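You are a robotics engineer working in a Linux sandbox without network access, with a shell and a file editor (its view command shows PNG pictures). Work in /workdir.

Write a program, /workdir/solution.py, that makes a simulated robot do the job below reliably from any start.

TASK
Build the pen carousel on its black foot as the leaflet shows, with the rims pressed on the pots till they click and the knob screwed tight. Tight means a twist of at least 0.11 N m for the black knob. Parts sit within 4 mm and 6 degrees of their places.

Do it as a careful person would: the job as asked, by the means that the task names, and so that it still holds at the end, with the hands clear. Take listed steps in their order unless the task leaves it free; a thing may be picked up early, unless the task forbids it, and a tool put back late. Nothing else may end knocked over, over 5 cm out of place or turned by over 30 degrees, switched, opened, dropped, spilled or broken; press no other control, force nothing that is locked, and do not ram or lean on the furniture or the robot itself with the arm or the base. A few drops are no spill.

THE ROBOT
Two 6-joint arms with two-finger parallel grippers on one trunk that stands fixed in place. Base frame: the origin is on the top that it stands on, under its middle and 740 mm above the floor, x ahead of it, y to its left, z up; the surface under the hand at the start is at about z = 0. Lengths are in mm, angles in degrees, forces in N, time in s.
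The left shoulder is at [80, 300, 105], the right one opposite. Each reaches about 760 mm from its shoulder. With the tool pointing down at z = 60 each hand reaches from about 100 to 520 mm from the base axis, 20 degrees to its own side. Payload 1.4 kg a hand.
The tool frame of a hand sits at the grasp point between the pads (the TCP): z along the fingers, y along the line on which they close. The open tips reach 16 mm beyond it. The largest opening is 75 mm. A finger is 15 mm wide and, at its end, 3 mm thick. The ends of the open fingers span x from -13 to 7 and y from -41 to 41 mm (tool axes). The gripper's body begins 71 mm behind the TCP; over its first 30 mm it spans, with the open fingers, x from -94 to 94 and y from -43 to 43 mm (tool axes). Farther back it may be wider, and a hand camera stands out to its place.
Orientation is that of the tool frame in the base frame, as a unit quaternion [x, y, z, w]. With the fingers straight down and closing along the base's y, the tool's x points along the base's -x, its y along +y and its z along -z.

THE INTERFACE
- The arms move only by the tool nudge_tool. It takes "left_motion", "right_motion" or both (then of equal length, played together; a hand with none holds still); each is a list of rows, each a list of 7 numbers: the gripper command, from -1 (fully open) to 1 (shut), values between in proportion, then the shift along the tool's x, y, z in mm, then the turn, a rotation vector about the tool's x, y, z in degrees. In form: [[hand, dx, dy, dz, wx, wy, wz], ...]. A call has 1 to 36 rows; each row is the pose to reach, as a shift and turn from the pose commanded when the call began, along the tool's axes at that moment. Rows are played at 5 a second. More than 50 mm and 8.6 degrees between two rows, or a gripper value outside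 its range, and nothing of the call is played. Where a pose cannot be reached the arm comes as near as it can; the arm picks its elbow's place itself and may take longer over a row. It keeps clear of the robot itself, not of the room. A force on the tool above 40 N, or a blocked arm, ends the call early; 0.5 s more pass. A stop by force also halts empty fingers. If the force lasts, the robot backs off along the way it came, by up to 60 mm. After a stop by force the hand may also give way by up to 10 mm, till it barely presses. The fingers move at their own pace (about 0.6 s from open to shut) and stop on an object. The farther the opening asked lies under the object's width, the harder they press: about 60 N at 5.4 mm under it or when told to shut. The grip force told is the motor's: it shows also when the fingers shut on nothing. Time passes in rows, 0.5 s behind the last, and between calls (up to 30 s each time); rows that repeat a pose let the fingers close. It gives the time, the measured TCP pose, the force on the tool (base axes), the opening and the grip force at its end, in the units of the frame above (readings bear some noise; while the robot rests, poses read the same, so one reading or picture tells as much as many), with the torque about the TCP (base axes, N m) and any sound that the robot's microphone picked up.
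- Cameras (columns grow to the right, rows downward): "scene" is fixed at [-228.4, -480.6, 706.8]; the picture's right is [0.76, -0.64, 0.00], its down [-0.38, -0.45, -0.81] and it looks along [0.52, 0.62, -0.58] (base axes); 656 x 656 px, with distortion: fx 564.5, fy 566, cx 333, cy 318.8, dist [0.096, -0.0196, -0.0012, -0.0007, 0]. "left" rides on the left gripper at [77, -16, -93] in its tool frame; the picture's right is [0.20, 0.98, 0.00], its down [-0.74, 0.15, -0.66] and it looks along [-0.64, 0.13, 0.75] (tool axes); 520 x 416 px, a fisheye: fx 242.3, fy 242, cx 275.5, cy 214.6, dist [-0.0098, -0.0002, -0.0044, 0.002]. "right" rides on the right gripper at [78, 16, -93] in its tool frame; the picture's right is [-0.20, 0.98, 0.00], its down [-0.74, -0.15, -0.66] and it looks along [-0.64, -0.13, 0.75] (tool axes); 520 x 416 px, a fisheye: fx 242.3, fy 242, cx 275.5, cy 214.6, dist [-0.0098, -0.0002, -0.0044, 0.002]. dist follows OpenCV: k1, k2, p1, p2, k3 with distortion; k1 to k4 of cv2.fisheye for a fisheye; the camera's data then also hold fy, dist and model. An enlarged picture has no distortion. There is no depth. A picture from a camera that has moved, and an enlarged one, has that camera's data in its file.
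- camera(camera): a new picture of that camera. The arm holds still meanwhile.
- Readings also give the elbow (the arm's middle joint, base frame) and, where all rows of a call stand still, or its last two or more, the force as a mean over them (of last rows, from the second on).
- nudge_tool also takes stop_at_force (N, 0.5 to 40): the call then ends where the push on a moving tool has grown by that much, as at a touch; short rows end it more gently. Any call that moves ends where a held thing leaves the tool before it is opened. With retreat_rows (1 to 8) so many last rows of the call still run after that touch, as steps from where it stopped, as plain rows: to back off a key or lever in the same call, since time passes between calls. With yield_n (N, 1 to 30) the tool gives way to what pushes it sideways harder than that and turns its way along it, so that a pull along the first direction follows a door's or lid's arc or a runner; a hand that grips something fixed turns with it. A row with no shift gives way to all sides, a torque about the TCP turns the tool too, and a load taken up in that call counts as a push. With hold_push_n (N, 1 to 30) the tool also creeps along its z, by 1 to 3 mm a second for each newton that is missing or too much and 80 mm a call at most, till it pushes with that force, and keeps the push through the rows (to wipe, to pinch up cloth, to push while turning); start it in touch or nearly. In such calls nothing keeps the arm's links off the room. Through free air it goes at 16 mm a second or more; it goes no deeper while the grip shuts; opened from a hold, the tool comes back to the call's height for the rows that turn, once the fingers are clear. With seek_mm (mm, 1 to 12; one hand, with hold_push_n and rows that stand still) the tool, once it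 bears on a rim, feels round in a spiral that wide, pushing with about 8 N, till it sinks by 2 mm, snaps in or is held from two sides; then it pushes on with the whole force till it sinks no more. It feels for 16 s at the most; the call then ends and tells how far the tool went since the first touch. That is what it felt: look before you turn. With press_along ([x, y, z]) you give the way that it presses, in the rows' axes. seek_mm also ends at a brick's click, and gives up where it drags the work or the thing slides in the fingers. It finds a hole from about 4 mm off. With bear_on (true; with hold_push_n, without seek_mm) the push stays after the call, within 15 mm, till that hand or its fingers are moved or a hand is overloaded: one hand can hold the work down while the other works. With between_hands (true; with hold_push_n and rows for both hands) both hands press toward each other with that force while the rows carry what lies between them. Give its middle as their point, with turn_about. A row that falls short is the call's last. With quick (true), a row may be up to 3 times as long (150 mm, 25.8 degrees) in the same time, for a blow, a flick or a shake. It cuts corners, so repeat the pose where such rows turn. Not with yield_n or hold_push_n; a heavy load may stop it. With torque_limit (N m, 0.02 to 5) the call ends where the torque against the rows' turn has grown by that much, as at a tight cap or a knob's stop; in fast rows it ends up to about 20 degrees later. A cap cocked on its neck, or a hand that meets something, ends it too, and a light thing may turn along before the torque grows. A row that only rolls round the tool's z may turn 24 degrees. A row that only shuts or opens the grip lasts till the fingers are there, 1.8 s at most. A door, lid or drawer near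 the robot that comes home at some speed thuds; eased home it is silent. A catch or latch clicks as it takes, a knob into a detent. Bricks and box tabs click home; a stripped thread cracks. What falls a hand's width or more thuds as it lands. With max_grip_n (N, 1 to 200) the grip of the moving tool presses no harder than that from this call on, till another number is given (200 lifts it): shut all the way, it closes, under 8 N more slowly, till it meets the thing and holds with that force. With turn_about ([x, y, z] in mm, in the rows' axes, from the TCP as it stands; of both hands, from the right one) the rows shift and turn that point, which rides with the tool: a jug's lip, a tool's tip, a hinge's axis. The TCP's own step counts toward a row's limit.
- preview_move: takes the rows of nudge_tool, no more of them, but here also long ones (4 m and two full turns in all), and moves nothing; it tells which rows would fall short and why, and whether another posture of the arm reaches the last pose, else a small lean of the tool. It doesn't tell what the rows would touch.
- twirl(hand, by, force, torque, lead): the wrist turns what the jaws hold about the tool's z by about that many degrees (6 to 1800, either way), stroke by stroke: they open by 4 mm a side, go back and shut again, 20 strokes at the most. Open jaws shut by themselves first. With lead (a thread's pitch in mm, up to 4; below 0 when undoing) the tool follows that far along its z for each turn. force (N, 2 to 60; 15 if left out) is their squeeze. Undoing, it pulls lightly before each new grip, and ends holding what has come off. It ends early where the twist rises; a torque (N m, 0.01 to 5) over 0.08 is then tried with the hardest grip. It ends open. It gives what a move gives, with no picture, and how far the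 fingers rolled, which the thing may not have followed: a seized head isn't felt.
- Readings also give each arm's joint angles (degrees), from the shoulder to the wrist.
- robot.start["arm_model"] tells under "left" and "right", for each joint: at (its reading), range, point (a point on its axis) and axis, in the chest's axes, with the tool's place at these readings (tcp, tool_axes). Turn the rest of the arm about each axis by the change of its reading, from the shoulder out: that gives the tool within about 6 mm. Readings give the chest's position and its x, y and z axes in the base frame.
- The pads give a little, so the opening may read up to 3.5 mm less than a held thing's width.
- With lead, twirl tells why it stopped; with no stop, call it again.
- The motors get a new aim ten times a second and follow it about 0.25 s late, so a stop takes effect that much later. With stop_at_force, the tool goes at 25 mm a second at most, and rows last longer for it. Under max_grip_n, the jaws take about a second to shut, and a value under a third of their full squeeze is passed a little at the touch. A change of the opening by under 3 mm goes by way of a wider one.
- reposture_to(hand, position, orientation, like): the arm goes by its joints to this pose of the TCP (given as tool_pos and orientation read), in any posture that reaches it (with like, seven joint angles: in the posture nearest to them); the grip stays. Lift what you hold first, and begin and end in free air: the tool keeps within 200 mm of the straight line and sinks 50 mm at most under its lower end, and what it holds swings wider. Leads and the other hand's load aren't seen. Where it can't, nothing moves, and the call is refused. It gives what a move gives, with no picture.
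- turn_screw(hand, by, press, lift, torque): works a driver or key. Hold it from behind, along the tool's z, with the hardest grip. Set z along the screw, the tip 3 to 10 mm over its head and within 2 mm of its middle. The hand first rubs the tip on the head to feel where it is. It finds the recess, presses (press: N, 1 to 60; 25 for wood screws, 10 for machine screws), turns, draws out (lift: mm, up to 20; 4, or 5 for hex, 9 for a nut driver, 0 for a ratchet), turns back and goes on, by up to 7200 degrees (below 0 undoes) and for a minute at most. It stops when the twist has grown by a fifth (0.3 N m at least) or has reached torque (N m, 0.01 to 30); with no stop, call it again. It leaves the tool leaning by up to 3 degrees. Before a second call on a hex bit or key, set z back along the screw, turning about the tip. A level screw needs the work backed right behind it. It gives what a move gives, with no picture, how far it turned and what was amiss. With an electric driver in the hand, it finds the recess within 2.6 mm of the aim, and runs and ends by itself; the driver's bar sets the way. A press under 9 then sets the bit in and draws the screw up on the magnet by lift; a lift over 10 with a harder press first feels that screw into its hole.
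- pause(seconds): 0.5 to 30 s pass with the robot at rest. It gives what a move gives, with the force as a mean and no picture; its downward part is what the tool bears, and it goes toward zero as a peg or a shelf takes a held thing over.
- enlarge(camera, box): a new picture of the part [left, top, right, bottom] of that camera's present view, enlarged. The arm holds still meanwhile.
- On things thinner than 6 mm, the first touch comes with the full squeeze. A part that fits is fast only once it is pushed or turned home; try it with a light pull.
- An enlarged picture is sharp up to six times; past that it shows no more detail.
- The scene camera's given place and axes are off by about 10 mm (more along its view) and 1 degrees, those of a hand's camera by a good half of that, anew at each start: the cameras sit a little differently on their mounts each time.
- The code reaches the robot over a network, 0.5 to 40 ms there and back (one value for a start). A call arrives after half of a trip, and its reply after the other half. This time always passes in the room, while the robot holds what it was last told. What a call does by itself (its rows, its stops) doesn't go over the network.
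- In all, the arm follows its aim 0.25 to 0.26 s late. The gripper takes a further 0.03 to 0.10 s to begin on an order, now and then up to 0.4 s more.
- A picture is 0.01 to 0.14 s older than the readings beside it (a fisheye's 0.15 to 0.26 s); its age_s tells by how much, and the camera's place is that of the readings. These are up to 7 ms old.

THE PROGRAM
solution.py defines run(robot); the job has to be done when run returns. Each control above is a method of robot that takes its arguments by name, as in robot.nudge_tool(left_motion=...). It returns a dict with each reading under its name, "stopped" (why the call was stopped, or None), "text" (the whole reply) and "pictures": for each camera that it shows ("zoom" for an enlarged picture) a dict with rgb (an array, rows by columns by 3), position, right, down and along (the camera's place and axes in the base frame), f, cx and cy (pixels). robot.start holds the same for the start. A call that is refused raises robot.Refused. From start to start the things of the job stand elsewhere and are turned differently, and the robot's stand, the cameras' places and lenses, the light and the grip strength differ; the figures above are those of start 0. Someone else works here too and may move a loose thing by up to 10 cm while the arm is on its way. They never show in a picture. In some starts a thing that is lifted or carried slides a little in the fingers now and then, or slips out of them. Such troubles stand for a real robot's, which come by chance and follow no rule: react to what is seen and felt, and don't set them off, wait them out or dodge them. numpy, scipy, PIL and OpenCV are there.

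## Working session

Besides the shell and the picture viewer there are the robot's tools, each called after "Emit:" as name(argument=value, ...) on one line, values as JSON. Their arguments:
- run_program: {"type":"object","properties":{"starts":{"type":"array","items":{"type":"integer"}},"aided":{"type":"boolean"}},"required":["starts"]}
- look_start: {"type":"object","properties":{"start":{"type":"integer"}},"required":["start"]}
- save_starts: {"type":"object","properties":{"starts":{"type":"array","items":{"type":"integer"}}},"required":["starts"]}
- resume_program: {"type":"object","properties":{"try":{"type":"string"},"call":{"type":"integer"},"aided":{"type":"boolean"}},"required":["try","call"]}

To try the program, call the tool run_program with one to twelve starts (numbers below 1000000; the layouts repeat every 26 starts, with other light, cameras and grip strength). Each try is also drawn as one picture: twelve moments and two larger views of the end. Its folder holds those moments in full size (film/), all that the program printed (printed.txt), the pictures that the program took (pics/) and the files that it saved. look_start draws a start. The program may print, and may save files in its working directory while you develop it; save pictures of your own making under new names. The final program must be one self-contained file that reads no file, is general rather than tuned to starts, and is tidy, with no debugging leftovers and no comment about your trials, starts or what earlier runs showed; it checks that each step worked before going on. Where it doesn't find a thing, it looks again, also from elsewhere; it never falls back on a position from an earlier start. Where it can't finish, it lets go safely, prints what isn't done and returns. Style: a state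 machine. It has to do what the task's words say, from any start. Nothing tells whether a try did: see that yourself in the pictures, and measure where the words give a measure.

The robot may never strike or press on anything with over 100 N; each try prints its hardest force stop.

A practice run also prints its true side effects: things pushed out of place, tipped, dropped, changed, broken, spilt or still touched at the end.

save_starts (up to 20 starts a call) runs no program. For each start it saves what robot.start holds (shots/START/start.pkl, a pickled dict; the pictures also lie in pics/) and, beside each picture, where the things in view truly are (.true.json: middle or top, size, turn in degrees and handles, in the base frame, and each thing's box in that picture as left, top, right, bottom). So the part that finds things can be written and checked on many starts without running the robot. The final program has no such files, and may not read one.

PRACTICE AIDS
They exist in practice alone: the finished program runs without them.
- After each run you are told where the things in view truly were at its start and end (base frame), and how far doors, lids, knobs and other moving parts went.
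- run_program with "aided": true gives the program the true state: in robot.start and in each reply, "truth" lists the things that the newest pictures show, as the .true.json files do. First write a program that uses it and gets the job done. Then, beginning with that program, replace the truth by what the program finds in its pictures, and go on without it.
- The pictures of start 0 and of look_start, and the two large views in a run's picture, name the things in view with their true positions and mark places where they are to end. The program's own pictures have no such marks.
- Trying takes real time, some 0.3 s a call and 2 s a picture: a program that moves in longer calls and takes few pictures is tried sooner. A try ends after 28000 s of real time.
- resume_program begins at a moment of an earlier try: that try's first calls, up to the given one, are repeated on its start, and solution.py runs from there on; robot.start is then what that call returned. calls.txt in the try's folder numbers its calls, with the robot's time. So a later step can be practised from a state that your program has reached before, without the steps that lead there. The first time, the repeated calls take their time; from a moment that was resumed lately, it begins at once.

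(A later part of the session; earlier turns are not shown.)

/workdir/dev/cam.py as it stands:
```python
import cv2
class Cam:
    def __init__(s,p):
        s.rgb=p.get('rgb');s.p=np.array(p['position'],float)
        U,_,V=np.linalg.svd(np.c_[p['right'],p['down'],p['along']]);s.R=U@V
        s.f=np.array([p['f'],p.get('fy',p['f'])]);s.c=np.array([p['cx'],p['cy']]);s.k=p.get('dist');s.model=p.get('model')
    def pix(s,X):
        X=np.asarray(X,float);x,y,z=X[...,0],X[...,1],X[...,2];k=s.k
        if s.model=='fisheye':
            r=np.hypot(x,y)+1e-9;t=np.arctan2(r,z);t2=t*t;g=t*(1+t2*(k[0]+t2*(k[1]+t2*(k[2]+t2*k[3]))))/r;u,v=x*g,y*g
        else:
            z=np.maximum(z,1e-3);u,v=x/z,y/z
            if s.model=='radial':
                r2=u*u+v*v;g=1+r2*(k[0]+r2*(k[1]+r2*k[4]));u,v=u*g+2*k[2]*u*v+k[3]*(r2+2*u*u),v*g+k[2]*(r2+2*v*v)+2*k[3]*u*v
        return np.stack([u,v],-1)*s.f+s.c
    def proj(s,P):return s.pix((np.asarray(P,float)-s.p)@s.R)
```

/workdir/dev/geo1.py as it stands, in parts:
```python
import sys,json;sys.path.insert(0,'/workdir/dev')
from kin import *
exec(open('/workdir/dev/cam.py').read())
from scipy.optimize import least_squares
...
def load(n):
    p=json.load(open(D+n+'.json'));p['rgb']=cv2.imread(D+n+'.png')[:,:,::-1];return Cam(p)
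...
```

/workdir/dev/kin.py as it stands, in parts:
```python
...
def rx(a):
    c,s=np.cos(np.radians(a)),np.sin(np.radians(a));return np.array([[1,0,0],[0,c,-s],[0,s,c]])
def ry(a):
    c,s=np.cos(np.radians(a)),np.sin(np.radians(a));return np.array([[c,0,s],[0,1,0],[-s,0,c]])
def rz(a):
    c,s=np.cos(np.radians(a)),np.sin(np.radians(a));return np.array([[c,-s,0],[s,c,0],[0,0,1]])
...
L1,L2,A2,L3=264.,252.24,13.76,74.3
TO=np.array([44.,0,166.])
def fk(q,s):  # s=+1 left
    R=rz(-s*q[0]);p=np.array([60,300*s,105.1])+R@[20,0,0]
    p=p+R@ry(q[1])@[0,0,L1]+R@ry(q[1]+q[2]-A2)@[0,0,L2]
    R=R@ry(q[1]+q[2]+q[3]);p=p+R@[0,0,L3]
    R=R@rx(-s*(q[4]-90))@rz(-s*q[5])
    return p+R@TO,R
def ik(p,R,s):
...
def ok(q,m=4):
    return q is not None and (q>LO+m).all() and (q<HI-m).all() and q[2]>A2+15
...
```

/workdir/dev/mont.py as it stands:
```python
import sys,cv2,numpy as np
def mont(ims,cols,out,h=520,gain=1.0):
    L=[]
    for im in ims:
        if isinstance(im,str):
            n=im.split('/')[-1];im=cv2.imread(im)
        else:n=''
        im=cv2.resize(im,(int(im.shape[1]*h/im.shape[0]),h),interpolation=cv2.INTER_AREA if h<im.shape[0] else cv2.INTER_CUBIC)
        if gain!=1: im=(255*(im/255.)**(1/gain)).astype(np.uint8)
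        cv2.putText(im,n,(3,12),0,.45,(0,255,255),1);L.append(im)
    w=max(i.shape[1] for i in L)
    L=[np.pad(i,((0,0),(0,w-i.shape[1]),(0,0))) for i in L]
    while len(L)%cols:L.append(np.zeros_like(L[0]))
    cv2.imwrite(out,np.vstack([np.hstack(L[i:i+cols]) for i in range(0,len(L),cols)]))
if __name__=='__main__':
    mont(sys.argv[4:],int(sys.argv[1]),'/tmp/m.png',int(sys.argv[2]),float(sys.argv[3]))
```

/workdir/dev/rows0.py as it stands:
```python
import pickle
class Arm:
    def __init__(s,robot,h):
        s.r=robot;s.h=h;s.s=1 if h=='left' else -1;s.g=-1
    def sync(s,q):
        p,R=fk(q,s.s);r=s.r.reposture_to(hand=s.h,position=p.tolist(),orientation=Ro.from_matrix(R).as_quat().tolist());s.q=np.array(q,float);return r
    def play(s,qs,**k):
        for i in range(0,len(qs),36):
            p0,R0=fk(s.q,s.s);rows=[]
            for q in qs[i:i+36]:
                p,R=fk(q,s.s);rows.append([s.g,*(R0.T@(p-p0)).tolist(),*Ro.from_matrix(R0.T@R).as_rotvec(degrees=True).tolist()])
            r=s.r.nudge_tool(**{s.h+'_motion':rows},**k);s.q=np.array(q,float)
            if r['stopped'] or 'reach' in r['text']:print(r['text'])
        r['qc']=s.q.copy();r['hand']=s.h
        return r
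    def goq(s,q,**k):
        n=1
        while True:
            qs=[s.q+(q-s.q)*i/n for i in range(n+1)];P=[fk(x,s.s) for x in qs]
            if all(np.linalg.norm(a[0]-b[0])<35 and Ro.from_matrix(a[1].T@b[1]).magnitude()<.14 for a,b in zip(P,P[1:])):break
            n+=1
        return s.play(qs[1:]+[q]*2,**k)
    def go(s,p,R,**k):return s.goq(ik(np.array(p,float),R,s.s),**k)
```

View /tmp/m.png

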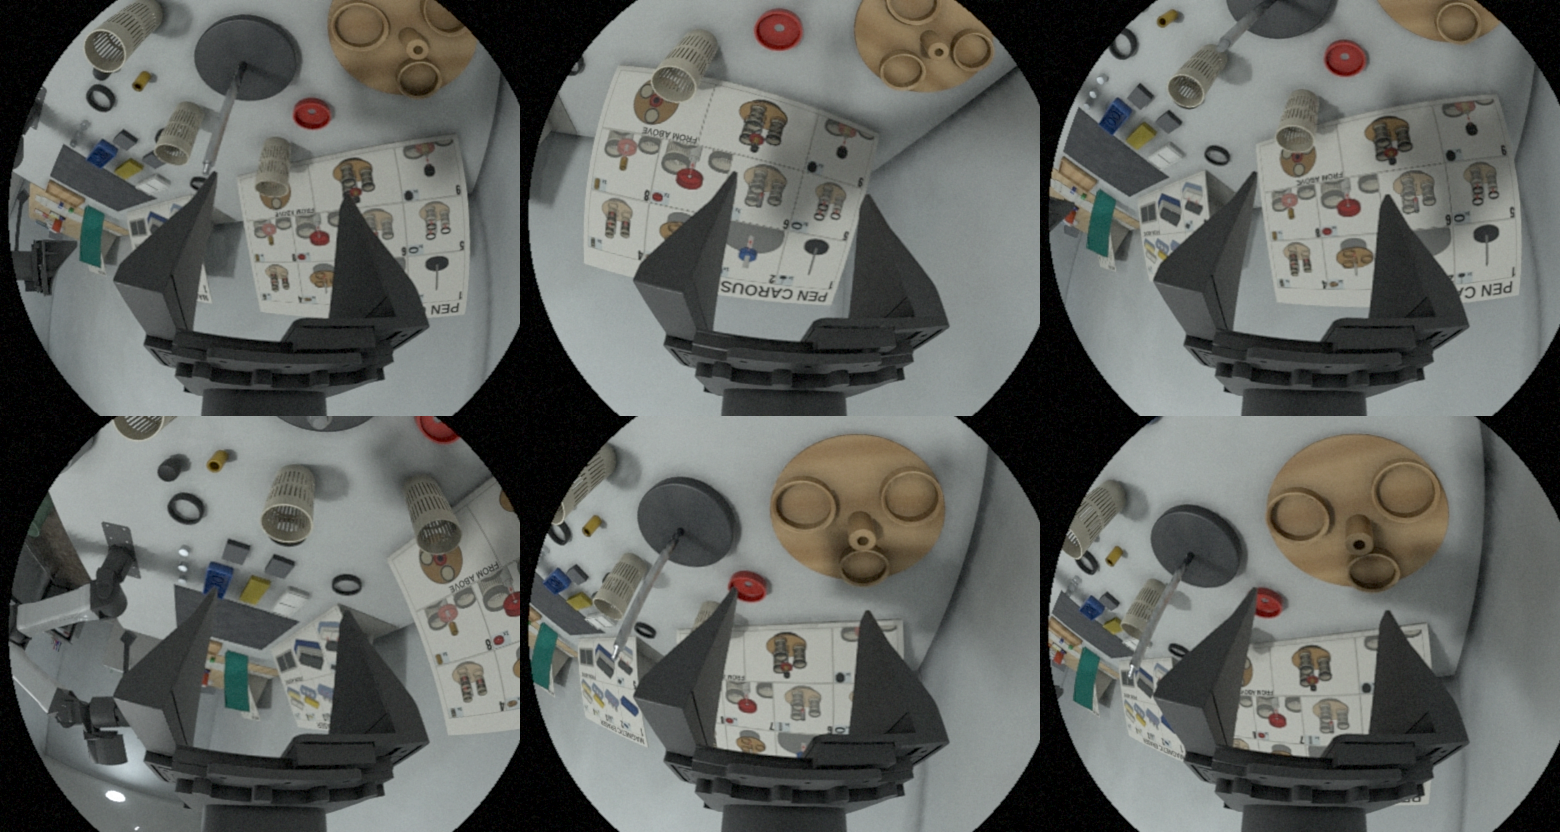

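```bash
cd /workdir; cat > dev/vis0.py <<'E'
import sys,json,copy,pickle;sys.path.insert(0,'/workdir/dev')
from kin import *
exec(open('/workdir/dev/cam.py').read())
from mont import mont
np.set_printoptions(precision=2,suppress=True,linewidth=200)
class Solid:
    def __init__(s,prof,circles,sides,at=(0,0)):
        s.prof=np.array(prof,float);s.circles=circles;s.sides=sides;s.at=np.array([*at,0.]);s.r,s.h=s.prof.max(0)
        g=np.zeros((int(s.h*4)+12,int(s.r*8)+24),np.uint8);o=g.shape[1]//2
        for sg in(1,-1):cv2.fillPoly(g,[np.round((s.prof*[4*sg,4]+[o,4])*16).astype(np.int32)],1,shift=4)
        s.grid=cv2.erode(g,np.ones((3,3),np.uint8))[:,o:]>0
    def blocks(s,P,eye):
        P=P-s.at;d=eye-s.at-P;L=np.linalg.norm(d,axis=1);d/=L[:,None]
        a=(d[:,:2]**2).sum(1)+1e-9;b=(P[:,:2]*d[:,:2]).sum(1);disc=b*b-a*((P[:,:2]**2).sum(1)-s.r**2);rt=np.sqrt(np.maximum(disc,0))
        tz=(np.array([[0],[s.h]])-P[:,2])/(d[:,2]+1e-12)
        t0=np.maximum(np.maximum((-b-rt)/a,tz.min(0)),1.);t1=np.minimum(np.minimum((-b+rt)/a,tz.max(0)),L)
        m=t1>t0;out=np.zeros(len(P),bool)
        if m.any():
            t=t0[m,None]+(t1-t0)[m,None]*np.linspace(0,1,64);Q=P[m,None]+t[...,None]*d[m,None]
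            out[m]=s.grid[np.round(Q[...,2]*4+4).astype(int),np.round(np.hypot(Q[...,0],Q[...,1])*4).astype(int)].any(1)
        return out
    def outline(s,eye,step):
        P=[];T=[];I=[]
        for i,(r,z) in enumerate(s.circles):
            a=np.linspace(0,2*np.pi,int(np.clip(2*np.pi*r/step,10,120)),endpoint=False);c,n=np.cos(a),np.sin(a)
            P.append(np.c_[r*c,r*n,z+0*a]);T.append(np.c_[-n,c,0*a]);I.append(i+0*a)
        e=eye-s.at;D=np.hypot(e[0],e[1]);az=np.arctan2(e[1],e[0])
        for i,(r0,z0,r1,z1) in enumerate(s.sides):
            k=(r1-r0)/(z1-z0);c=(r0+k*(e[2]-z0))/D
            if abs(c)>=1:continue
            n=int(np.clip((z1-z0)*D/np.linalg.norm(e-[0,0,z1])/step,1,40));z=z0+(z1-z0)*(np.arange(n)+.5)/n;r=r0+k*(z-z0)
            for sg in(1,-1):
                a=az+sg*np.arccos(c);P.append(np.c_[r*np.cos(a),r*np.sin(a),z]);T.append(np.tile([k*np.cos(a),k*np.sin(a),1],(n,1))*sg);I.append(len(s.circles)+i+0*z)
        return np.vstack(P)+s.at,np.vstack(T),np.concatenate(I).astype(int)
def tube(r,h,ri=5.35,z0=0):
    return Solid([(ri,0),(r,0),(r,h),(ri+1.2,h),(ri,h-1.2)],[(r-.1,h-.2),(r-.1,z0+.2),(ri,h-1.2)],[(r,z0,r,h)])
SH={'ring':[tube(17,12)],'sleeve':[tube(10.5,62)],'collar':[tube(9.5,26)],
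'dish':[Solid([(5.35,0),(22,0),(26,3),(26,15),(23.5,15),(23.5,3),(5.35,3)],[(26,15),(23.5,15),(26,3),(5.35,0)],[(26,3,26,15)])],
'knob':[Solid([(0,0),(10,0),(10,5),(14,6),(15,20),(13,26),(0,26)],[(13,26),(14,6)],[(14,6,15,20)])],
'rim':[Solid([(26,0),(29.2,0),(28,12),(22.8,12),(22.8,8),(26,8)],[(28,12),(22.8,12),(29.2,0),(26,0)],[(29.2,0,28,12)])],
'pot':[Solid([(0,0),(23.5,0),(26,85),(24.4,85),(22,2),(0,2)],[(26,85),(24.4,85),(23.5,0)],[(23.5,0,26,85)])],
'foot':[Solid([(0,0),(60,0),(60,14),(0,14)],[(60,0),(59.5,14)],[(60,0,60,13)]),Solid([(0,0),(5,0),(5,157),(3,159),(3,168),(0,168)],[],[(5,30,5,157),(3,159,3,167)])],
'turntable':[Solid([(0,0),(87,0),(87,5),(0,5)],[(87,0),(87,5)],[]),tube(12,38,z0=5)]+[Solid([(25.5,0),(29,0),(29,17),(25.5,17)],[(29,17),(25.5,17),(29,5)],[(29,5,29,17)],at=(55*np.cos(a),55*np.sin(a))) for a in np.radians([60,180,300])]}
NAME={'blue bearing ring':'ring','wooden turntable':'turntable','long silver sleeve':'sleeve','red clip dish':'dish','brass collar':'collar','small pen pot':'pot','black knob':'knob','black pot rim':'rim','carousel foot':'foot'}
def things(tr):
    T=[(NAME[t['name']],np.array([*t['centre'][:2],0.]),rz(t['yaw'])) for t in tr if t['name'] in NAME]
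    if not any(t[0]=='foot' for t in T):T.append(('foot',np.array([300,120,0.]),np.eye(3)))
    return T
def contour(T,cam,px=4):
    P=[];D=[];I=[]
    for j,(k,p,R) in enumerate(T):
        for n,so in enumerate(SH[k]):
            a,b,i=so.outline((cam.p-p)@R,px*np.linalg.norm(cam.p-p)/cam.f[0]);P.append(a@R.T+p);D.append(b@R.T);I.append(np.c_[j+0*i,n+0*i,i])
    P,D,I=np.vstack(P),np.vstack(D),np.vstack(I);u=cam.proj(P);h,w=cam.rgb.shape[:2];X=(P-cam.p)@cam.R
    m=(u>3).all(1)&(u<[w-4,h-4]).all(1)&(X[:,2]>.47*np.linalg.norm(X,axis=1));P,D,I=P[m],D[m],I[m]
    for k,p,R in T:
        for so in SH[k]:
            m=~so.blocks((P-p)@R,(cam.p-p)@R);P,D,I=P[m],D[m],I[m]
    return P,D,I
def normals(cam,P,D):
    u=cam.proj(P);t=cam.proj(P+.05*D)-u;t/=np.linalg.norm(t,axis=1)[:,None]+1e-12
    return u,np.c_[-t[:,1],t[:,0]]
def samp(im,u):
    u=u.astype(np.float32);return cv2.remap(im,u[...,0],u[...,1],cv2.INTER_LINEAR,borderMode=cv2.BORDER_REPLICATE)
def edges(im,u,n,w):
    o=np.arange(-w-1.5,w+1.6,.5);t=np.c_[n[:,1],-n[:,0]]
    v=sum(samp(im,(u+k*t)[:,None]+o[None,:,None]*n[:,None]) for k in(-1,0,1))/3
    g=np.linalg.norm(v[:,2:]-v[:,:-2],axis=2);o=o[2:-2];c=g[:,1:-1]
    sc=np.where((c>=g[:,2:])&(c>g[:,:-2])&(c>4),np.sqrt(c),0)*np.exp(-.5*(o/w)**2*2)
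    j=sc.argmax(1);i=np.arange(len(u));a,b,c=g[i,j],g[i,j+1],g[i,j+2]
    return o[j]+.25*(a-c)/np.minimum(a-2*b+c,-1e-6),sc[i,j]>0
def resp(im,blur):
    gx=cv2.Sobel(im,-1,1,0)/8;gy=cv2.Sobel(im,-1,0,1)/8
    a,b,c=(gx*gx).sum(2),(gy*gy).sum(2),(gx*gy).sum(2);m=a+b+64
    return cv2.GaussianBlur(np.dstack([(a-b)/m,2*c/m]),(0,0),blur)
def moved(cam,x):
    d=copy.copy(cam);d.p=cam.p+x[:3];d.R=Ro.from_rotvec(x[3:],degrees=True).as_matrix()@cam.R;return d
def locate(cam,T,span=8):
    im=cv2.GaussianBlur(cam.rgb.astype(np.float32),(0,0),.7);E=resp(im,1.5)
    P,D,I=contour(T,cam,8);u,n=normals(cam,P,D);o=np.c_[n[:,0]**2-n[:,1]**2,2*n[:,0]*n[:,1]]
    def sc(x):return (samp(E,moved(cam,x).proj(P)[None])[0]*o).sum(1).mean()
    g=np.arange(-span,span+.1,1.);C=sorted(((sc(np.array([0,0,0,a,b,c])),a,b,c) for a in g for b in g for c in g[2:-2]),reverse=True)
    from scipy.optimize import minimize
    best=min((minimize(lambda x:-sc(x*[4,4,4,1,1,1]),[0,0,0,*c[1:]],method='BFGS',options=dict(eps=.1,maxiter=25)) for c in C[:12]),key=lambda r:r.fun)
    cam=moved(cam,best.x*[4,4,4,1,1,1])
    for w in(4,3,2,2,1.5):
        P,D,I=contour(T,cam,3);u,n=normals(cam,P,D);d,okk=edges(im,u,n,w)
        J=np.stack([((moved(cam,e*.01).proj(P)-u)*n).sum(1)/.01 for e in np.eye(6)],1);x=np.zeros(6)
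        for it in range(8):
            r=d-J@x;W=okk/(1+(r/(w/4))**2)**2;H=J.T@(J*W[:,None]);x=np.linalg.solve(H+1e-4*np.eye(6),J.T@(W*d))
        cam=moved(cam,x)
    return cam,(okk&(abs(r)<.7)).mean(),H
def draw(cam,T,k=2):
    im=cv2.resize(cam.rgb[:,:,::-1],None,fx=k,fy=k,interpolation=cv2.INTER_CUBIC)
    for u in cam.proj(contour(T,cam,3)[0]):cv2.circle(im,tuple(np.round((u+.5)*k-.5).astype(int)),0,(0,255,0),-1)
    return im
E
cat > /tmp/a.py <<'E'
import sys;sys.path.insert(0,'/workdir/dev')
from vis0 import *
for st in(6,32):
    L=pickle.load(open(f'runs/005_start{st}/log.pkl','rb'));T=things(L[0]['truth']);out=[];ims=[]
    for i,r in enumerate(L[2:]):
        c0=Cam(r['pic']);c,q,H=locate(c0,T);h=r['hand']
        if i%3==0 and r['tag']=='pose':print(h,round(q,2),c.p-c0.p,Ro.from_matrix(c.R@c0.R.T).as_rotvec(degrees=True),np.sqrt(np.diag(np.linalg.inv(H+1e-6*np.eye(6)))).max().round(2))
        if i in(0,16):ims.append(draw(c,T))
        out.append(dict(h=h,tag=r['tag'],q=np.delete(r[h+'_joint angles'],2),qc=r['qc'],p0=c0.p,R0=c0.R,p=c.p,R=c.R,H=H,ok=q,tp=r[h+'_tool_pos']))
    pickle.dump(out,open(f'dev/loc{st}.pkl','wb'))
    if st==6:mont(ims,2,'/tmp/m.png',700,1.3)
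E
time python3 /tmp/a.py
```

```text
left 0.5 [-4.97 -0.36  4.29] [1.15 3.53 3.35] 0.39
left 0.59 [-7.1   2.91  6.81] [2.73 3.7  3.23] 0.48
left 0.48 [-4.75  2.95  5.73] [2.21 2.97 3.23] 0.47
left 0.52 [ 0.25 -5.23  5.54] [0.65 3.03 2.58] 0.54
left 0.55 [-5.18  9.23  5.27] [3.43 3.77 3.47] 0.64
left 0.42 [-7.96 -3.36  2.37] [-0.15  4.53  2.41] 0.43
left 0.35 [-0.58 -1.71  4.01] [-0.08  2.32  2.85] 0.49
left 0.43 [-8.56 -4.89  5.37] [0.45 4.63 2.95] 0.43
right 0.61 [ 2.99 -2.29 -6.52] [-0.72 -2.83  1.04] 0.45
right 0.56 [ 6.72 -0.37 -4.81] [-0.84 -2.83  0.98] 0.76
right 0.54 [ 5.92 -0.22 -5.48] [-0.71 -2.67  1.26] 0.65
right 0.6 [-7.18 -5.02 -7.55] [-1.64 -2.86  1.65] 1.0
right 0.62 [ 4.51  1.21 -5.83] [-0.9  -2.99  0.43] 0.33
right 0.47 [ 4.79 -5.54 -4.31] [-1.31 -2.52  0.89] 0.51
right 0.44 [ 5.41 -5.05 -3.25] [-1.6  -2.32  0.76] 0.68
right 0.52 [ 5.42 -7.9  -2.4 ] [-1.25 -2.21  1.32] 0.55
left 0.53 [-4.54  2.2   2.99] [1.54 3.7  3.66] 0.39
left 0.62 [-5.2   4.65  5.89] [3.02 3.64 3.4 ] 0.5
left 0.49 [-3.29  4.63  5.55] [2.56 2.93 3.38] 0.49
left 0.51 [-0.34 -2.72  4.63] [0.89 3.27 2.72] 0.54
left 0.56 [-3.34 10.85  3.65] [3.73 3.64 3.72] 0.37
left 0.39 [-6.08 -0.72  0.87] [0.03 4.43 2.56] 0.45
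left 0.4 [ 0.3  -3.82  7.43] [1.49 3.04 3.48] 0.34
left 0.43 [-7.34 -2.06  4.2 ] [0.6  4.52 3.13] 0.43
right 0.55 [-8.68  4.51  1.44] [-0.55 -2.52 -0.13] 0.5
right 0.55 [-6.61  2.53  2.95] [-1.01 -2.1  -0.04] 0.73
right 0.53 [-7.37  3.57  1.99] [-0.74 -2.22  0.22] 0.67
right 0.57 [-7.14  5.2  -0.42] [-0.85 -2.33  0.73] 0.99
right 0.56 [-9.42  2.98  1.22] [-0.89 -2.6  -0.73] 0.36
right 0.45 [-8.18  0.62  4.16] [-1.4  -1.95 -0.27] 0.59
right 0.41 [-7.   -1.36  3.9 ] [-1.52 -1.88 -0.39] 0.71
right 0.51 [-6.22 -0.19  5.62] [-1.22 -1.79  0.2 ] 0.56
real	2m32.820s
user	2m32.179s
sys	0m0.534s
```

View /tmp/m.png

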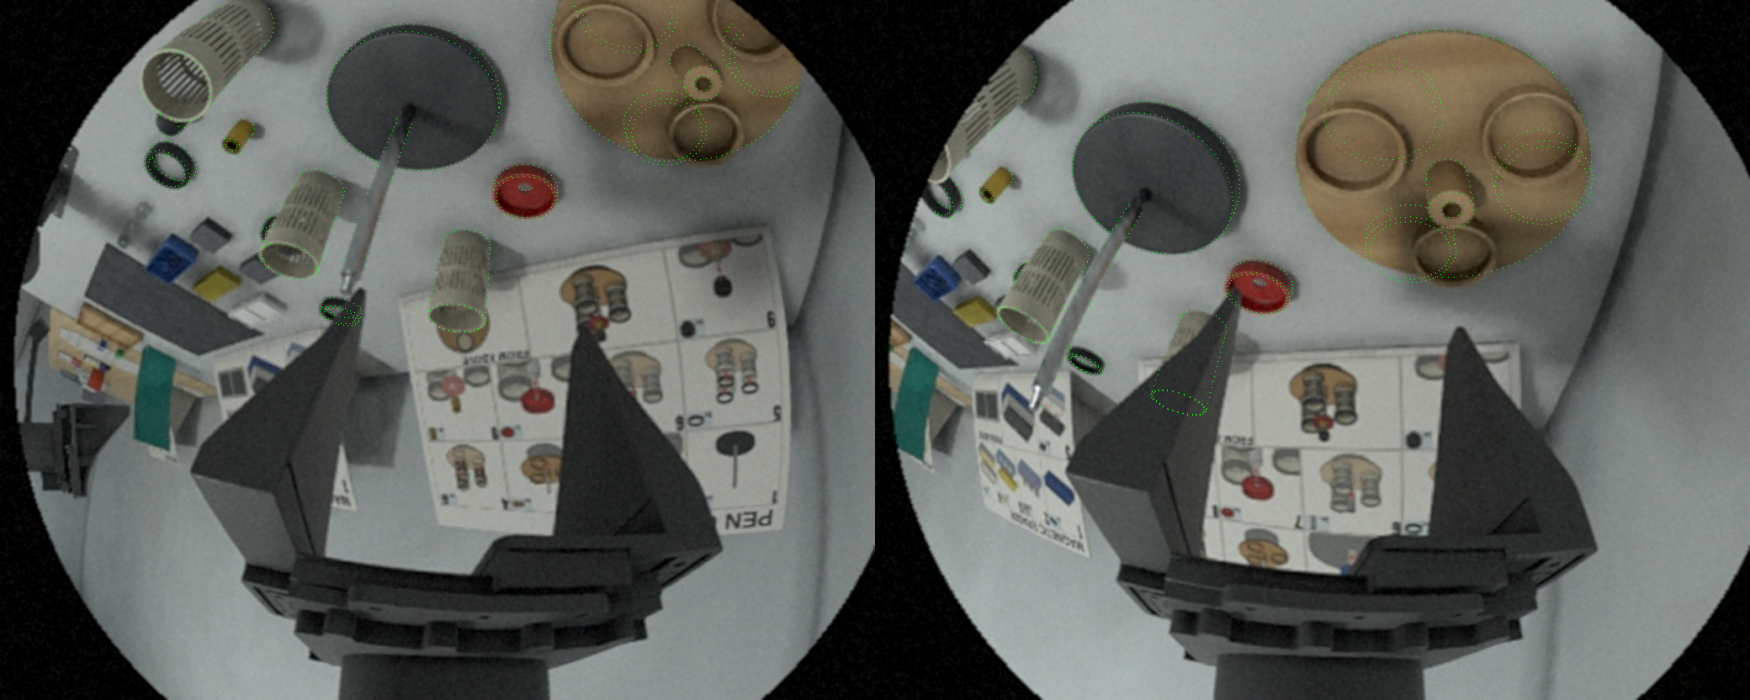

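```bash
cd /workdir; sed -i 's/np.radians(\[60,180,300\])/np.radians([90,210,330])/' dev/vis0.py; cat > dev/errfit.py <<'E'
import sys;sys.path.insert(0,'/workdir/dev')
from vis0 import *
from scipy.optimize import least_squares
def frames(q,s):
    F=[];R=np.eye(3);p=np.array([60,300*s,105.1]);F.append((p,np.array([0,0,-s])))
    R=rz(-s*q[0]);p=p+R@[20,0,0];F.append((p,R[:,1]))
    p=p+R@ry(q[1])@[0,0,L1];F.append((p,R[:,1]));p=p+R@ry(q[1]+q[2]-A2)@[0,0,L2];F.append((p,R[:,1]))
    R=R@ry(q[1]+q[2]+q[3]);p=p+R@[0,0,L3];F.append((p,-s*R[:,0]))
    R=R@rx(-s*(q[4]-90));F.append((p,-s*R[:,2]));R=R@rz(-s*q[5])
    return F,p+R@TO,R
def grav(q,s):
    F,p,R=frames(q,s);M=[(1,1.3,(F[1][0]+F[2][0])/2),(2,.9,(F[2][0]+F[3][0])/2),(3,.45,F[4][0]),(4,.35,F[4][0]),(5,.7,F[4][0]+R@[5,0,80])]
    return np.array([sum(np.cross((c-F[j][0])/1000,[0,0,-9.8*m])@F[j][1] for l,m,c in M if l>=j) for j in range(6)])
if __name__=='__main__':
  for st in(6,32):
    O=pickle.load(open(f'/workdir/dev/loc{st}.pkl','rb'))
    for h,s in(('left',1),('right',-1)):
        D=[o for o in O if o['h']==h and o['ok']>.33 and o['tag']=='pose']
        for o in D:
            p,R=fk(o['q'],s);o['hp']=R.T@(o['p0']-p);o['hR']=R.T@o['R0'];o['g']=grav(o['q'],s);o['dir']=np.clip((o['qc']-o['q']+[0,.2,.3,0,0,0])/.4,-1,1)
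        qm=np.mean([o['q'] for o in D],0)
        def res(x,use,raw=False):
            x=x.reshape(-1,6)*np.array(use)[:,None];out=[]
            for o in D:
                p,R=fk(o['q']+x[0]+x[3]*o['g']+x[4]*o['dir']+x[5]*(o['q']-qm)/57+x[6]*np.tanh(o['g']*20),s);B=Ro.from_rotvec(x[2,3:],degrees=True).as_matrix();b=np.array([60,300*s,0]);p=B@(p-b)+b+x[2,:3]*4;R=B@R
                pc=p+R@(o['hp']+x[1,:3]*4);Rc=R@Ro.from_rotvec(x[1,3:],degrees=True).as_matrix()@o['hR']
                e=np.r_[pc-o['p'],Ro.from_matrix(Rc@o['R'].T).as_rotvec(degrees=True)]
                out.append(e if raw else np.linalg.solve(np.linalg.cholesky(np.linalg.inv(o['H'])*4+np.diag([.5,.5,.5,.1,.1,.1])**2),e))
            return np.array(out) if raw else np.r_[np.ravel(out),x.ravel()/2]
        print(st,h,len(D))
        for use in([1,1,0,0,0,0,0],[1,1,1,0,0,0,0],[1,1,0,1,0,0,0],[1,1,0,0,1,0,0],[1,1,0,0,0,1,0],[1,1,0,0,0,0,1],[1,1,0,1,1,0,1],[1,1,1,1,1,1,1]):
            r=least_squares(res,np.zeros(42),args=(use,),loss='soft_l1');print(use,round(r.cost),np.median(abs(res(r.x,use,1)),0)*1.5)
            if sum(use)==5:print(r.x.reshape(-1,6)[np.array(use)>0])
E
python3 dev/errfit.py
```

```text
6 left 24
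[1, 1, 0, 0, 0, 0, 0] 231 [1.31 3.47 1.44 0.54 0.24 0.33]
[1, 1, 1, 0, 0, 0, 0] 102 [0.86 1.37 1.51 0.32 0.26 0.43]
[1, 1, 0, 1, 0, 0, 0] 210 [1.34 3.24 1.42 0.58 0.24 0.29]
[1, 1, 0, 0, 1, 0, 0] 209 [1.2  3.32 1.43 0.45 0.27 0.22]
[1, 1, 0, 0, 0, 1, 0] 163 [1.46 2.46 1.76 0.45 0.4  0.2 ]
[1, 1, 0, 0, 0, 0, 1] 227 [1.59 3.44 1.43 0.7  0.26 0.31]
[1, 1, 0, 1, 1, 0, 1] 177 [1.37 2.87 1.36 0.45 0.17 0.29]
[[-0.57  0.86 -0.24  1.39  1.27  1.89]
 [-0.9  -0.62  0.75  0.67 -0.45 -0.5 ]
 [ 0.   -0.1  -0.24  1.93  0.33  0.02]
 [-0.21 -0.12 -0.08 -0.14 -0.24 -0.22]
 [-0.    0.86 -0.24  1.38  0.44  0.41]]
[1, 1, 1, 1, 1, 1, 1] 50 [0.82 0.84 0.86 0.16 0.16 0.17]
6 right 24
[1, 1, 0, 0, 0, 0, 0] 113 [2.21 2.35 0.94 0.28 0.24 0.46]
[1, 1, 1, 0, 0, 0, 0] 69 [1.17 0.62 1.15 0.24 0.21 0.42]
[1, 1, 0, 1, 0, 0, 0] 95 [1.18 1.5  0.84 0.21 0.28 0.32]
[1, 1, 0, 0, 1, 0, 0] 77 [1.48 1.58 0.84 0.25 0.24 0.18]
[1, 1, 0, 0, 0, 1, 0] 81 [0.9  1.49 0.85 0.23 0.27 0.24]
[1, 1, 0, 0, 0, 0, 1] 112 [1.92 2.36 0.93 0.28 0.22 0.42]
[1, 1, 0, 1, 1, 0, 1] 64 [0.97 1.43 0.67 0.18 0.32 0.14]
[[ 1.08 -0.37 -0.49 -0.39  1.91 -0.83]
 [ 0.36 -1.4   0.45  0.44 -0.41 -0.11]
 [-0.    0.11  0.24 -0.03  0.8   0.01]
 [-0.17  0.06  0.06 -0.09 -0.22 -0.3 ]
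 [-0.   -0.37 -0.49 -0.39  0.04  0.17]]
[1, 1, 1, 1, 1, 1, 1] 31 [0.6  0.48 0.76 0.12 0.15 0.17]
32 left 24
[1, 1, 0, 0, 0, 0, 0] 219 [1.11 2.83 1.81 0.31 0.19 0.32]
[1, 1, 1, 0, 0, 0, 0] 72 [0.91 1.11 1.49 0.23 0.19 0.29]
[1, 1, 0, 1, 0, 0, 0] 202 [0.96 3.08 1.91 0.26 0.2  0.25]
[1, 1, 0, 0, 1, 0, 0] 184 [1.19 2.16 1.42 0.34 0.2  0.19]
[1, 1, 0, 0, 0, 1, 0] 152 [1.57 1.57 1.33 0.28 0.25 0.41]
[1, 1, 0, 0, 0, 0, 1] 218 [1.18 3.22 1.76 0.35 0.22 0.27]
[1, 1, 0, 1, 1, 0, 1] 158 [0.98 2.21 1.13 0.35 0.18 0.2 ]
[[-0.44  0.86 -0.39  1.07  1.26  1.73]
 [-0.5  -0.2  -0.16  0.14  0.24 -0.98]
 [-0.   -0.08 -0.05  1.31 -1.18  0.05]
 [-0.37 -0.14 -0.1  -0.08 -0.27 -0.15]
 [-0.    0.86 -0.39  1.08  0.2   1.17]]
[1, 1, 1, 1, 1, 1, 1] 31 [0.6  0.47 1.07 0.1  0.11 0.12]
32 right 24
[1, 1, 0, 0, 0, 0, 0] 111 [2.19 2.39 1.05 0.33 0.21 0.43]
[1, 1, 1, 0, 0, 0, 0] 73 [1.06 0.61 1.33 0.22 0.17 0.47]
[1, 1, 0, 1, 0, 0, 0] 95 [1.22 1.23 1.07 0.23 0.29 0.34]
[1, 1, 0, 0, 1, 0, 0] 71 [1.2  1.93 1.1  0.32 0.24 0.2 ]
[1, 1, 0, 0, 0, 1, 0] 83 [0.93 1.19 0.97 0.23 0.29 0.24]
[1, 1, 0, 0, 0, 0, 1] 110 [2.1  2.42 1.03 0.31 0.19 0.4 ]
[1, 1, 0, 1, 1, 0, 1] 56 [1.08 0.96 0.93 0.18 0.3  0.16]
[[ 1.15 -0.42 -0.13 -0.56  1.88  0.3 ]
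 [ 0.48  0.99 -2.01  0.62 -0.38 -0.07]
 [ 0.    0.11  0.19  0.18  1.51 -0.  ]
 [-0.22  0.07  0.08 -0.09 -0.26 -0.28]
 [-0.   -0.42 -0.13 -0.55  0.04 -0.04]]
[1, 1, 1, 1, 1, 1, 1] 28 [0.77 0.52 0.95 0.09 0.14 0.14]
```

```bash
cd /workdir; cat > /tmp/a.py <<'E'
import sys;sys.path.insert(0,'/workdir/dev')
from errfit import *
for st in(32,):
    O=[o for o in pickle.load(open(f'/workdir/dev/loc{st}.pkl','rb')) if o['tag']=='step']
    p,R=fk(O[0]['q'],1);hp=R.T@(O[0]['p0']-p);hR=R.T@O[0]['R0'];e0=None
    for o in O:
        Rt=o['R']@hR.T;pt=o['p']-Rt@hp;e=pt-o['tp'];dq=ik(pt,Rt,1)-o['q']
        if e0 is None:e0=e;d0=dq
        print(np.round(o['q']-O[0]['q'],1),np.round(o['qc']-o['q'],1),np.round(e-e0,1),np.round(dq-d0,1))
E
python3 /tmp/a.py
```

```text
[0. 0. 0. 0. 0. 0.] [ 0.3 -1.1  0.7 -0.9  0.4 -0.4] [0. 0. 0.] [0. 0. 0. 0. 0. 0.]
[ 0.   0.   0.  -0.2  0.   0. ] [ 0.1 -0.9  0.4 -0.7  0.3 -0.6] [ 0.4 -0.2  0.4] [ 0.  -0.1  0.  -0.1  0.  -0. ]
[-0.1  0.   0.  -0.2  0.  -0.1] [ 0.  -0.6  0.2 -0.7  0.2 -0.7] [ 0.5 -0.4  0.5] [ 0.1  0.  -0.1  0.  -0.  -0. ]
[-0.2  0.   0.  -0.2  0.  -0.3] [-0.1 -0.4 -0.1 -0.7  0.2 -0.6] [-0.2 -1.3  0.8] [ 0.2  0.  -0.1 -0.  -0.  -0.1]
[-0.3  0.   0.  -0.2  0.  -0.5] [-0.1 -0.1 -0.4 -0.7  0.1 -0.6] [-0.7 -1.6  0.8] [ 0.3 -0.1  0.1 -0.1  0.   0. ]
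[-0.3  0.   0.  -0.2  0.  -0.5] [ 0.  -0.4 -0.1 -0.7  0.2 -0.4] [-0.6 -1.4  0.8] [ 0.3 -0.1  0.1 -0.2  0.   0. ]
[-0.1  0.   0.  -0.2  0.  -0.4] [ 0.  -0.6  0.2 -0.7  0.2 -0.4] [-0.2 -0.8  0.7] [ 0.1 -0.1  0.1 -0.2  0.  -0.1]
[-0.1 -0.1  0.  -0.2  0.  -0.4] [ 0.2 -0.8  0.4 -0.7  0.3 -0.2] [ 0.2 -0.1  0.2] [ 0.1 -0.1  0.1 -0.2  0.  -0.1]
[ 0.  -0.1  0.  -0.2  0.  -0.4] [ 0.3 -1.   0.7 -0.7  0.4 -0. ] [0.4 0.  0.2] [ 0.  -0.   0.1 -0.2  0.  -0.1]
[ 0.1 -0.1  0.  -0.2  0.  -0.4] [ 0.3 -1.3  0.9 -0.7  0.4  0.1] [0.6 0.2 0.1] [-0.1  0.   0.1 -0.1 -0.  -0.1]
[ 0.1 -0.3  0.2 -0.2  0.1 -0.3] [ 0.5 -1.4  1.  -0.7  0.4  0.2] [0.7 0.2 0. ] [-0.1 -0.   0.  -0.1 -0.1 -0.2]
[ 0.2 -0.6  0.4 -0.2  0.1 -0.3] [ 0.6 -1.3  1.1 -0.7  0.4  0.4] [0.7 0.2 0.3] [-0.1 -0.1  0.1 -0.2 -0.1 -0.2]
[ 0.5 -0.9  0.7 -0.2  0.1 -0.3] [ 0.5 -1.3  1.  -0.7  0.5  0.6] [0.5 0.3 0.3] [-0.  -0.1  0.2 -0.2 -0.  -0.1]
[ 0.6 -0.9  0.7 -0.2  0.1 -0.3] [ 0.6 -1.5  1.3 -0.7  0.6  0.7] [0.9 0.3 0.3] [-0.1 -0.1  0.1 -0.1 -0.1 -0.2]
[ 0.6 -1.2  0.9 -0.2  0.1 -0.3] [ 0.3 -1.4  1.2 -0.7  0.5  0.5] [0.3 0.1 0.2] [-0.1 -0.1  0.1 -0.2 -0.1 -0.2]
[ 0.5 -1.4  1.1 -0.2  0.1 -0.3] [ 0.2 -1.4  1.2 -0.7  0.4  0.3] [ 0.5 -0.3  0.3] [ 0.1 -0.1  0.1 -0.1 -0.1 -0.2]
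[ 0.4 -1.7  1.5 -0.2  0.1 -0.3] [ 0.  -1.3  1.  -0.7  0.3  0. ] [-0.3 -0.8  0.4] [ 0.2 -0.2  0.2 -0.2 -0.  -0.1]
[ 0.3 -1.8  1.6 -0.2  0.1 -0.4] [-0.1 -1.4  1.1 -0.7  0.2 -0.1] [-0.4 -1.2  0.5] [ 0.3 -0.1 -0.  -0.1 -0.  -0. ]
[ 0.2 -2.2  1.9 -0.2  0.  -0.4] [-0.3 -1.2  1.  -0.7  0.2 -0.3] [-0.7 -1.3  0.5] [ 0.4 -0.1  0.2 -0.2  0.1  0. ]
[ 0.1 -2.3  2.1 -0.2  0.  -0.4] [-0.4 -1.3  1.  -0.7  0.2 -0.6] [-0.4 -1.6  0.3] [ 0.3  0.   0.1 -0.1  0.  -0.1]
[ 0.1 -2.3  2.1 -0.2  0.  -0.4] [-0.2 -1.1  0.8 -0.7  0.2 -0.3] [-0.4 -1.4  0.4] [ 0.3  0.   0.1 -0.1  0.  -0.1]
[ 0.2 -2.3  2.1 -0.2  0.1 -0.4] [ 0.  -0.9  0.6 -0.7  0.2 -0.1] [-0.4 -1.1  0.4] [ 0.2 -0.1  0.2 -0.2 -0.  -0.1]
[ 0.3 -2.3  2.1 -0.2  0.1 -0.4] [ 0.1 -0.7  0.4 -0.7  0.3  0.1] [-0.1 -0.6  0.5] [ 0.1  0.   0.1 -0.1 -0.1 -0.1]
[ 0.4 -2.3  2.1 -0.2  0.1 -0.4] [ 0.3 -0.5  0.2 -0.7  0.4  0.4] [ 0.1 -0.   0.6] [ 0.  -0.1  0.2 -0.2 -0.  -0. ]
[ 0.5 -2.2  2.1 -0.2  0.1 -0.3] [ 0.4 -0.4  0.  -0.7  0.5  0.5] [0.4 0.2 0.7] [-0.1 -0.1  0.1 -0.1 -0.1 -0.2]
[ 0.6 -2.2  2.1 -0.2  0.1 -0.3] [ 0.6 -0.2 -0.1 -0.7  0.6  0.7] [0.2 0.4 0.7] [-0.1 -0.2  0.2 -0.2 -0.  -0.1]
[ 0.9 -2.2  2.1 -0.2  0.1 -0.1] [ 0.5 -0.  -0.3 -0.7  0.7  0.8] [0.1 0.2 0.7] [-0.1 -0.2  0.1 -0.1 -0.  -0.2]
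[ 1.2 -2.2  2.1 -0.2  0.1  0.2] [ 0.5  0.2 -0.5 -0.7  0.7  0.7] [0.  0.3 0.9] [-0.1 -0.3  0.2 -0.3 -0.  -0.2]
[ 1.4 -2.2  2.1 -0.2  0.1  0.3] [ 0.5  0.4 -0.7 -0.7  0.8  0.8] [0.2 0.4 0.9] [-0.1 -0.2  0.1 -0.2 -0.  -0.1]
[ 1.6 -2.2  2.  -0.3  0.2  0.6] [ 0.6  0.6 -0.8 -0.6  0.8  0.7] [0.3 0.3 0.7] [-0.1 -0.2  0.2 -0.1 -0.1 -0.2]
[ 1.6 -2.2  2.  -0.5  0.2  0.6] [ 0.6  0.5 -0.4 -0.8  0.8  0.7] [0.2 0.8 0.7] [-0.1 -0.2  0.2 -0.1 -0.1 -0.2]
[ 1.6 -2.2  2.  -0.7  0.2  0.6] [ 0.6  0.4  0.1 -0.9  0.8  0.7] [0.1 0.4 0.7] [-0.  -0.2  0.3 -0.2 -0.1 -0.2]
[ 1.7 -2.2  2.1 -1.1  0.2  0.6] [ 0.5  0.3  0.4 -0.9  0.8  0.7] [0.  0.3 0.6] [-0.1 -0.3  0.2 -0.2 -0.1 -0.1]
[ 1.6 -2.2  2.  -1.1  0.2  0.6] [ 0.6  0.4  0.1 -0.5  0.8  0.7] [0.2 0.1 0.6] [ 0.  -0.1  0.2 -0.2 -0.1 -0.1]
[ 1.7 -2.1  2.  -1.1  0.2  0.6] [ 0.5  0.4 -0.4 -0.2  0.8  0.7] [0.  0.3 0.5] [-0.1 -0.4  0.3 -0.3 -0.1 -0.1]
[ 1.7 -2.1  2.  -1.1  0.2  0.7] [ 0.5  0.5 -0.8  0.2  0.8  0.6] [-0.   0.2  0.5] [-0.  -0.3  0.3 -0.2 -0.  -0.1]
[ 1.7 -2.1  1.7 -1.1  0.2  0.7] [ 0.5  0.6 -1.   0.5  0.8  0.6] [0.3 0.4 0.3] [-0.1 -0.3  0.3 -0.3 -0.1 -0.2]
[ 1.7 -2.   1.4 -0.9  0.2  0.7] [ 0.5  0.6 -1.2  0.7  0.8  0.6] [0.3 0.1 0.5] [-0.1 -0.2  0.1 -0.1 -0.1 -0.2]
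[ 1.7 -2.   1.  -0.6  0.2  0.7] [ 0.5  0.7 -1.2  0.7  0.8  0.6] [0.4 0.3 0.4] [-0.1 -0.2  0.2 -0.2 -0.1 -0.2]
[ 1.7 -1.8  0.5 -0.2  0.2  0.7] [ 0.5  0.6 -1.2  0.7  0.8  0.6] [0.5 0.  0.4] [-0.  -0.3  0.3 -0.2 -0.1 -0.2]
[ 1.7 -1.8  0.1  0.2  0.2  0.7] [ 0.5  0.7 -1.3  0.7  0.8  0.6] [ 0.4 -0.1  0.7] [-0.  -0.2  0.2 -0.2 -0.1 -0.2]
[ 1.7 -1.7 -0.4  0.5  0.2  0.7] [ 0.5  0.7 -1.3  0.7  0.8  0.6] [0.2 0.4 0.5] [ 0.  -0.3  0.3 -0.3 -0.  -0.1]
```

```bash
cd /workdir; cat > /tmp/a.py <<'E'
import sys;sys.path.insert(0,'/workdir/dev')
from vis0 import *
ims=[]
for st in range(13):
    d=pickle.load(open(f'shots/{st}/start.pkl','rb'));o=[]
    for h in('left','right'):
        c=Cam(d['pictures'][h]);m=d['arm_model'][h];R=np.array(m['tool_axes']).T;p=np.array(m['tcp'])+d['chest position']
        o+=[R.T@(c.p-p),R.T@c.R[:,2]]
        if h=='left':o+=[c.f[0],c.c,c.rgb.shape[:2],c.model];ims.append(c.rgb[:,:,::-1])
    s=d['pictures']['scene'];print(st,*o,s['f'],s['rgb'].shape[:2],s.get('model'))
mont(ims[1:13],4,'/tmp/m.png',330,1.3)
E
python3 /tmp/a.py
```

```text
0 [ 76.84 -15.88 -93.44] [-0.64  0.13  0.75] 242.3 [275.5 214.6] (416, 520) fisheye [ 77.37  16.16 -92.71] [-0.64 -0.13  0.75] 564.5 (656, 656) radial
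1 [ 78.11 -15.99 -93.54] [-0.64  0.13  0.76] 242.3 [275.5 214.6] (416, 520) fisheye [ 77.41  16.16 -92.98] [-0.64 -0.13  0.76] 571.1 (656, 656) radial
2 [ 76.98 -16.37 -93.43] [-0.64  0.13  0.75] 242.3 [275.5 214.6] (416, 520) fisheye [ 77.48  16.16 -92.82] [-0.64 -0.13  0.75] 803.8 (656, 656) radial
3 [ 77.29 -16.62 -93.19] [-0.64  0.13  0.75] 242.3 [275.5 214.6] (416, 520) fisheye [ 77.41  15.99 -92.75] [-0.64 -0.13  0.75] 609.7 (656, 656) radial
4 [ 76.73 -15.91 -93.38] [-0.64  0.13  0.75] 242.3 [275.5 214.6] (416, 520) fisheye [ 77.72  15.76 -92.63] [-0.64 -0.14  0.75] 885.3 (656, 656) radial
5 [ 77.98 -16.59 -93.53] [-0.64  0.13  0.75] 242.3 [275.5 214.6] (416, 520) fisheye [ 77.55  15.98 -92.65] [-0.64 -0.13  0.75] 566.4 (656, 656) radial
6 [ 78.01 -16.71 -93.62] [-0.64  0.13  0.75] 242.3 [275.5 214.6] (416, 520) fisheye [ 77.9   16.01 -92.89] [-0.64 -0.13  0.75] 741.2 (656, 656) radial
7 [ 77.72 -15.62 -93.49] [-0.64  0.13  0.75] 242.3 [275.5 214.6] (416, 520) fisheye [ 77.47  16.23 -92.6 ] [-0.64 -0.13  0.75] 885.3 (656, 656) radial
8 [ 77.62 -16.86 -93.47] [-0.64  0.13  0.75] 242.3 [275.5 214.6] (416, 520) fisheye [ 77.43  15.7  -92.83] [-0.64 -0.13  0.75] 518.5 (656, 656) radial
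9 [ 77.25 -16.82 -93.34] [-0.64  0.13  0.75] 242.3 [275.5 214.6] (416, 520) fisheye [ 77.41  15.89 -92.71] [-0.64 -0.13  0.75] 664.1 (656, 656) radial
10 [ 77.75 -16.18 -93.67] [-0.64  0.14  0.75] 242.3 [275.5 214.6] (416, 520) fisheye [ 77.81  16.   -92.7 ] [-0.64 -0.13  0.75] 631.5 (656, 656) radial
11 [ 77.42 -16.61 -93.54] [-0.64  0.13  0.75] 242.3 [275.5 214.6] (416, 520) fisheye [ 77.53  15.92 -92.64] [-0.64 -0.13  0.75] 711.1 (656, 656) radial
12 [ 78.12 -15.57 -93.51] [-0.64  0.13  0.75] 242.3 [275.5 214.6] (416, 520) fisheye [ 77.93  16.4  -93.32] [-0.64 -0.13  0.75] 885.3 (656, 656) radial
```

View /tmp/m.png

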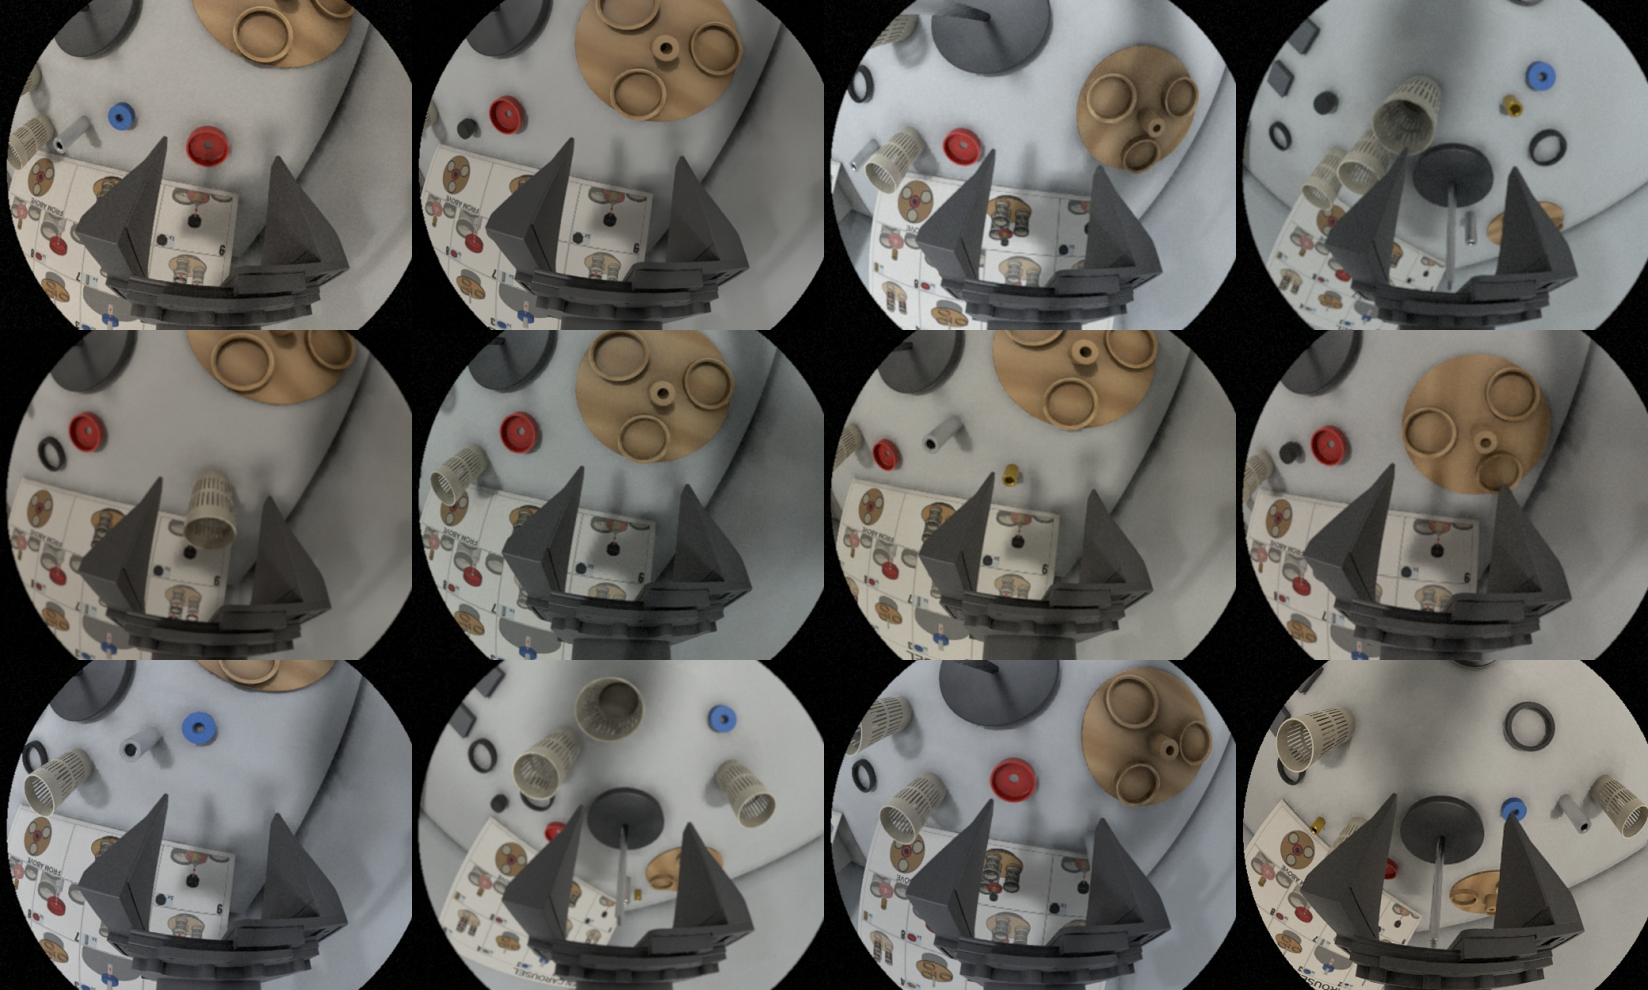

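```bash
cd /workdir; cat dev/kin.py dev/cam.py dev/rows0.py - > solution.py <<'E'
def run(robot):
    log=[robot.start];sc=Cam(robot.start['pictures']['scene'])
    A={h:Arm(robot,h) for h in('left','right')};park=np.array([0,-60,140,30,90,0.])
    for a in A.values():a.sync(park)
    for h,a in A.items():
        a.goq(np.array([0,-40,100,30,90,0.]))
        for w in(75,55,35,15,1,75):
            a.g=1-w/37.5;r=a.play([a.q]*5);r['pic']=robot.camera(camera=h)['pictures'][h];r['zoom']=robot.enlarge(camera=h,box=[180,140,370,330])['pictures']['zoom'];r['tag']='open';log.append(r)
        a.goq(park)
    a=A['left'];p=np.array([380,150,290.]);d=p-sc.p;d/=np.linalg.norm(d);z=np.cross(d,[0,0,1]);z/=np.linalg.norm(z)
    a.goq(np.array([0,-20,110,10,90,0.]))
    for y in(d,np.cross(z,d),-np.cross(z,d)):
        R=np.c_[np.cross(y,z),y,z];q=ik(p,R,1);print(q)
        if not ok(q):continue
        r=a.goq(q);u,v=sc.proj(p-70*z);w=85
        r['zoom']=robot.enlarge(camera='scene',box=[int(u-w),int(v-w),int(u+w),int(v+w)])['pictures']['zoom'];r['tag']='side';log.append(r)
    pickle.dump(log,open('log.pkl','wb'))
E
```

```text
(no output)
```

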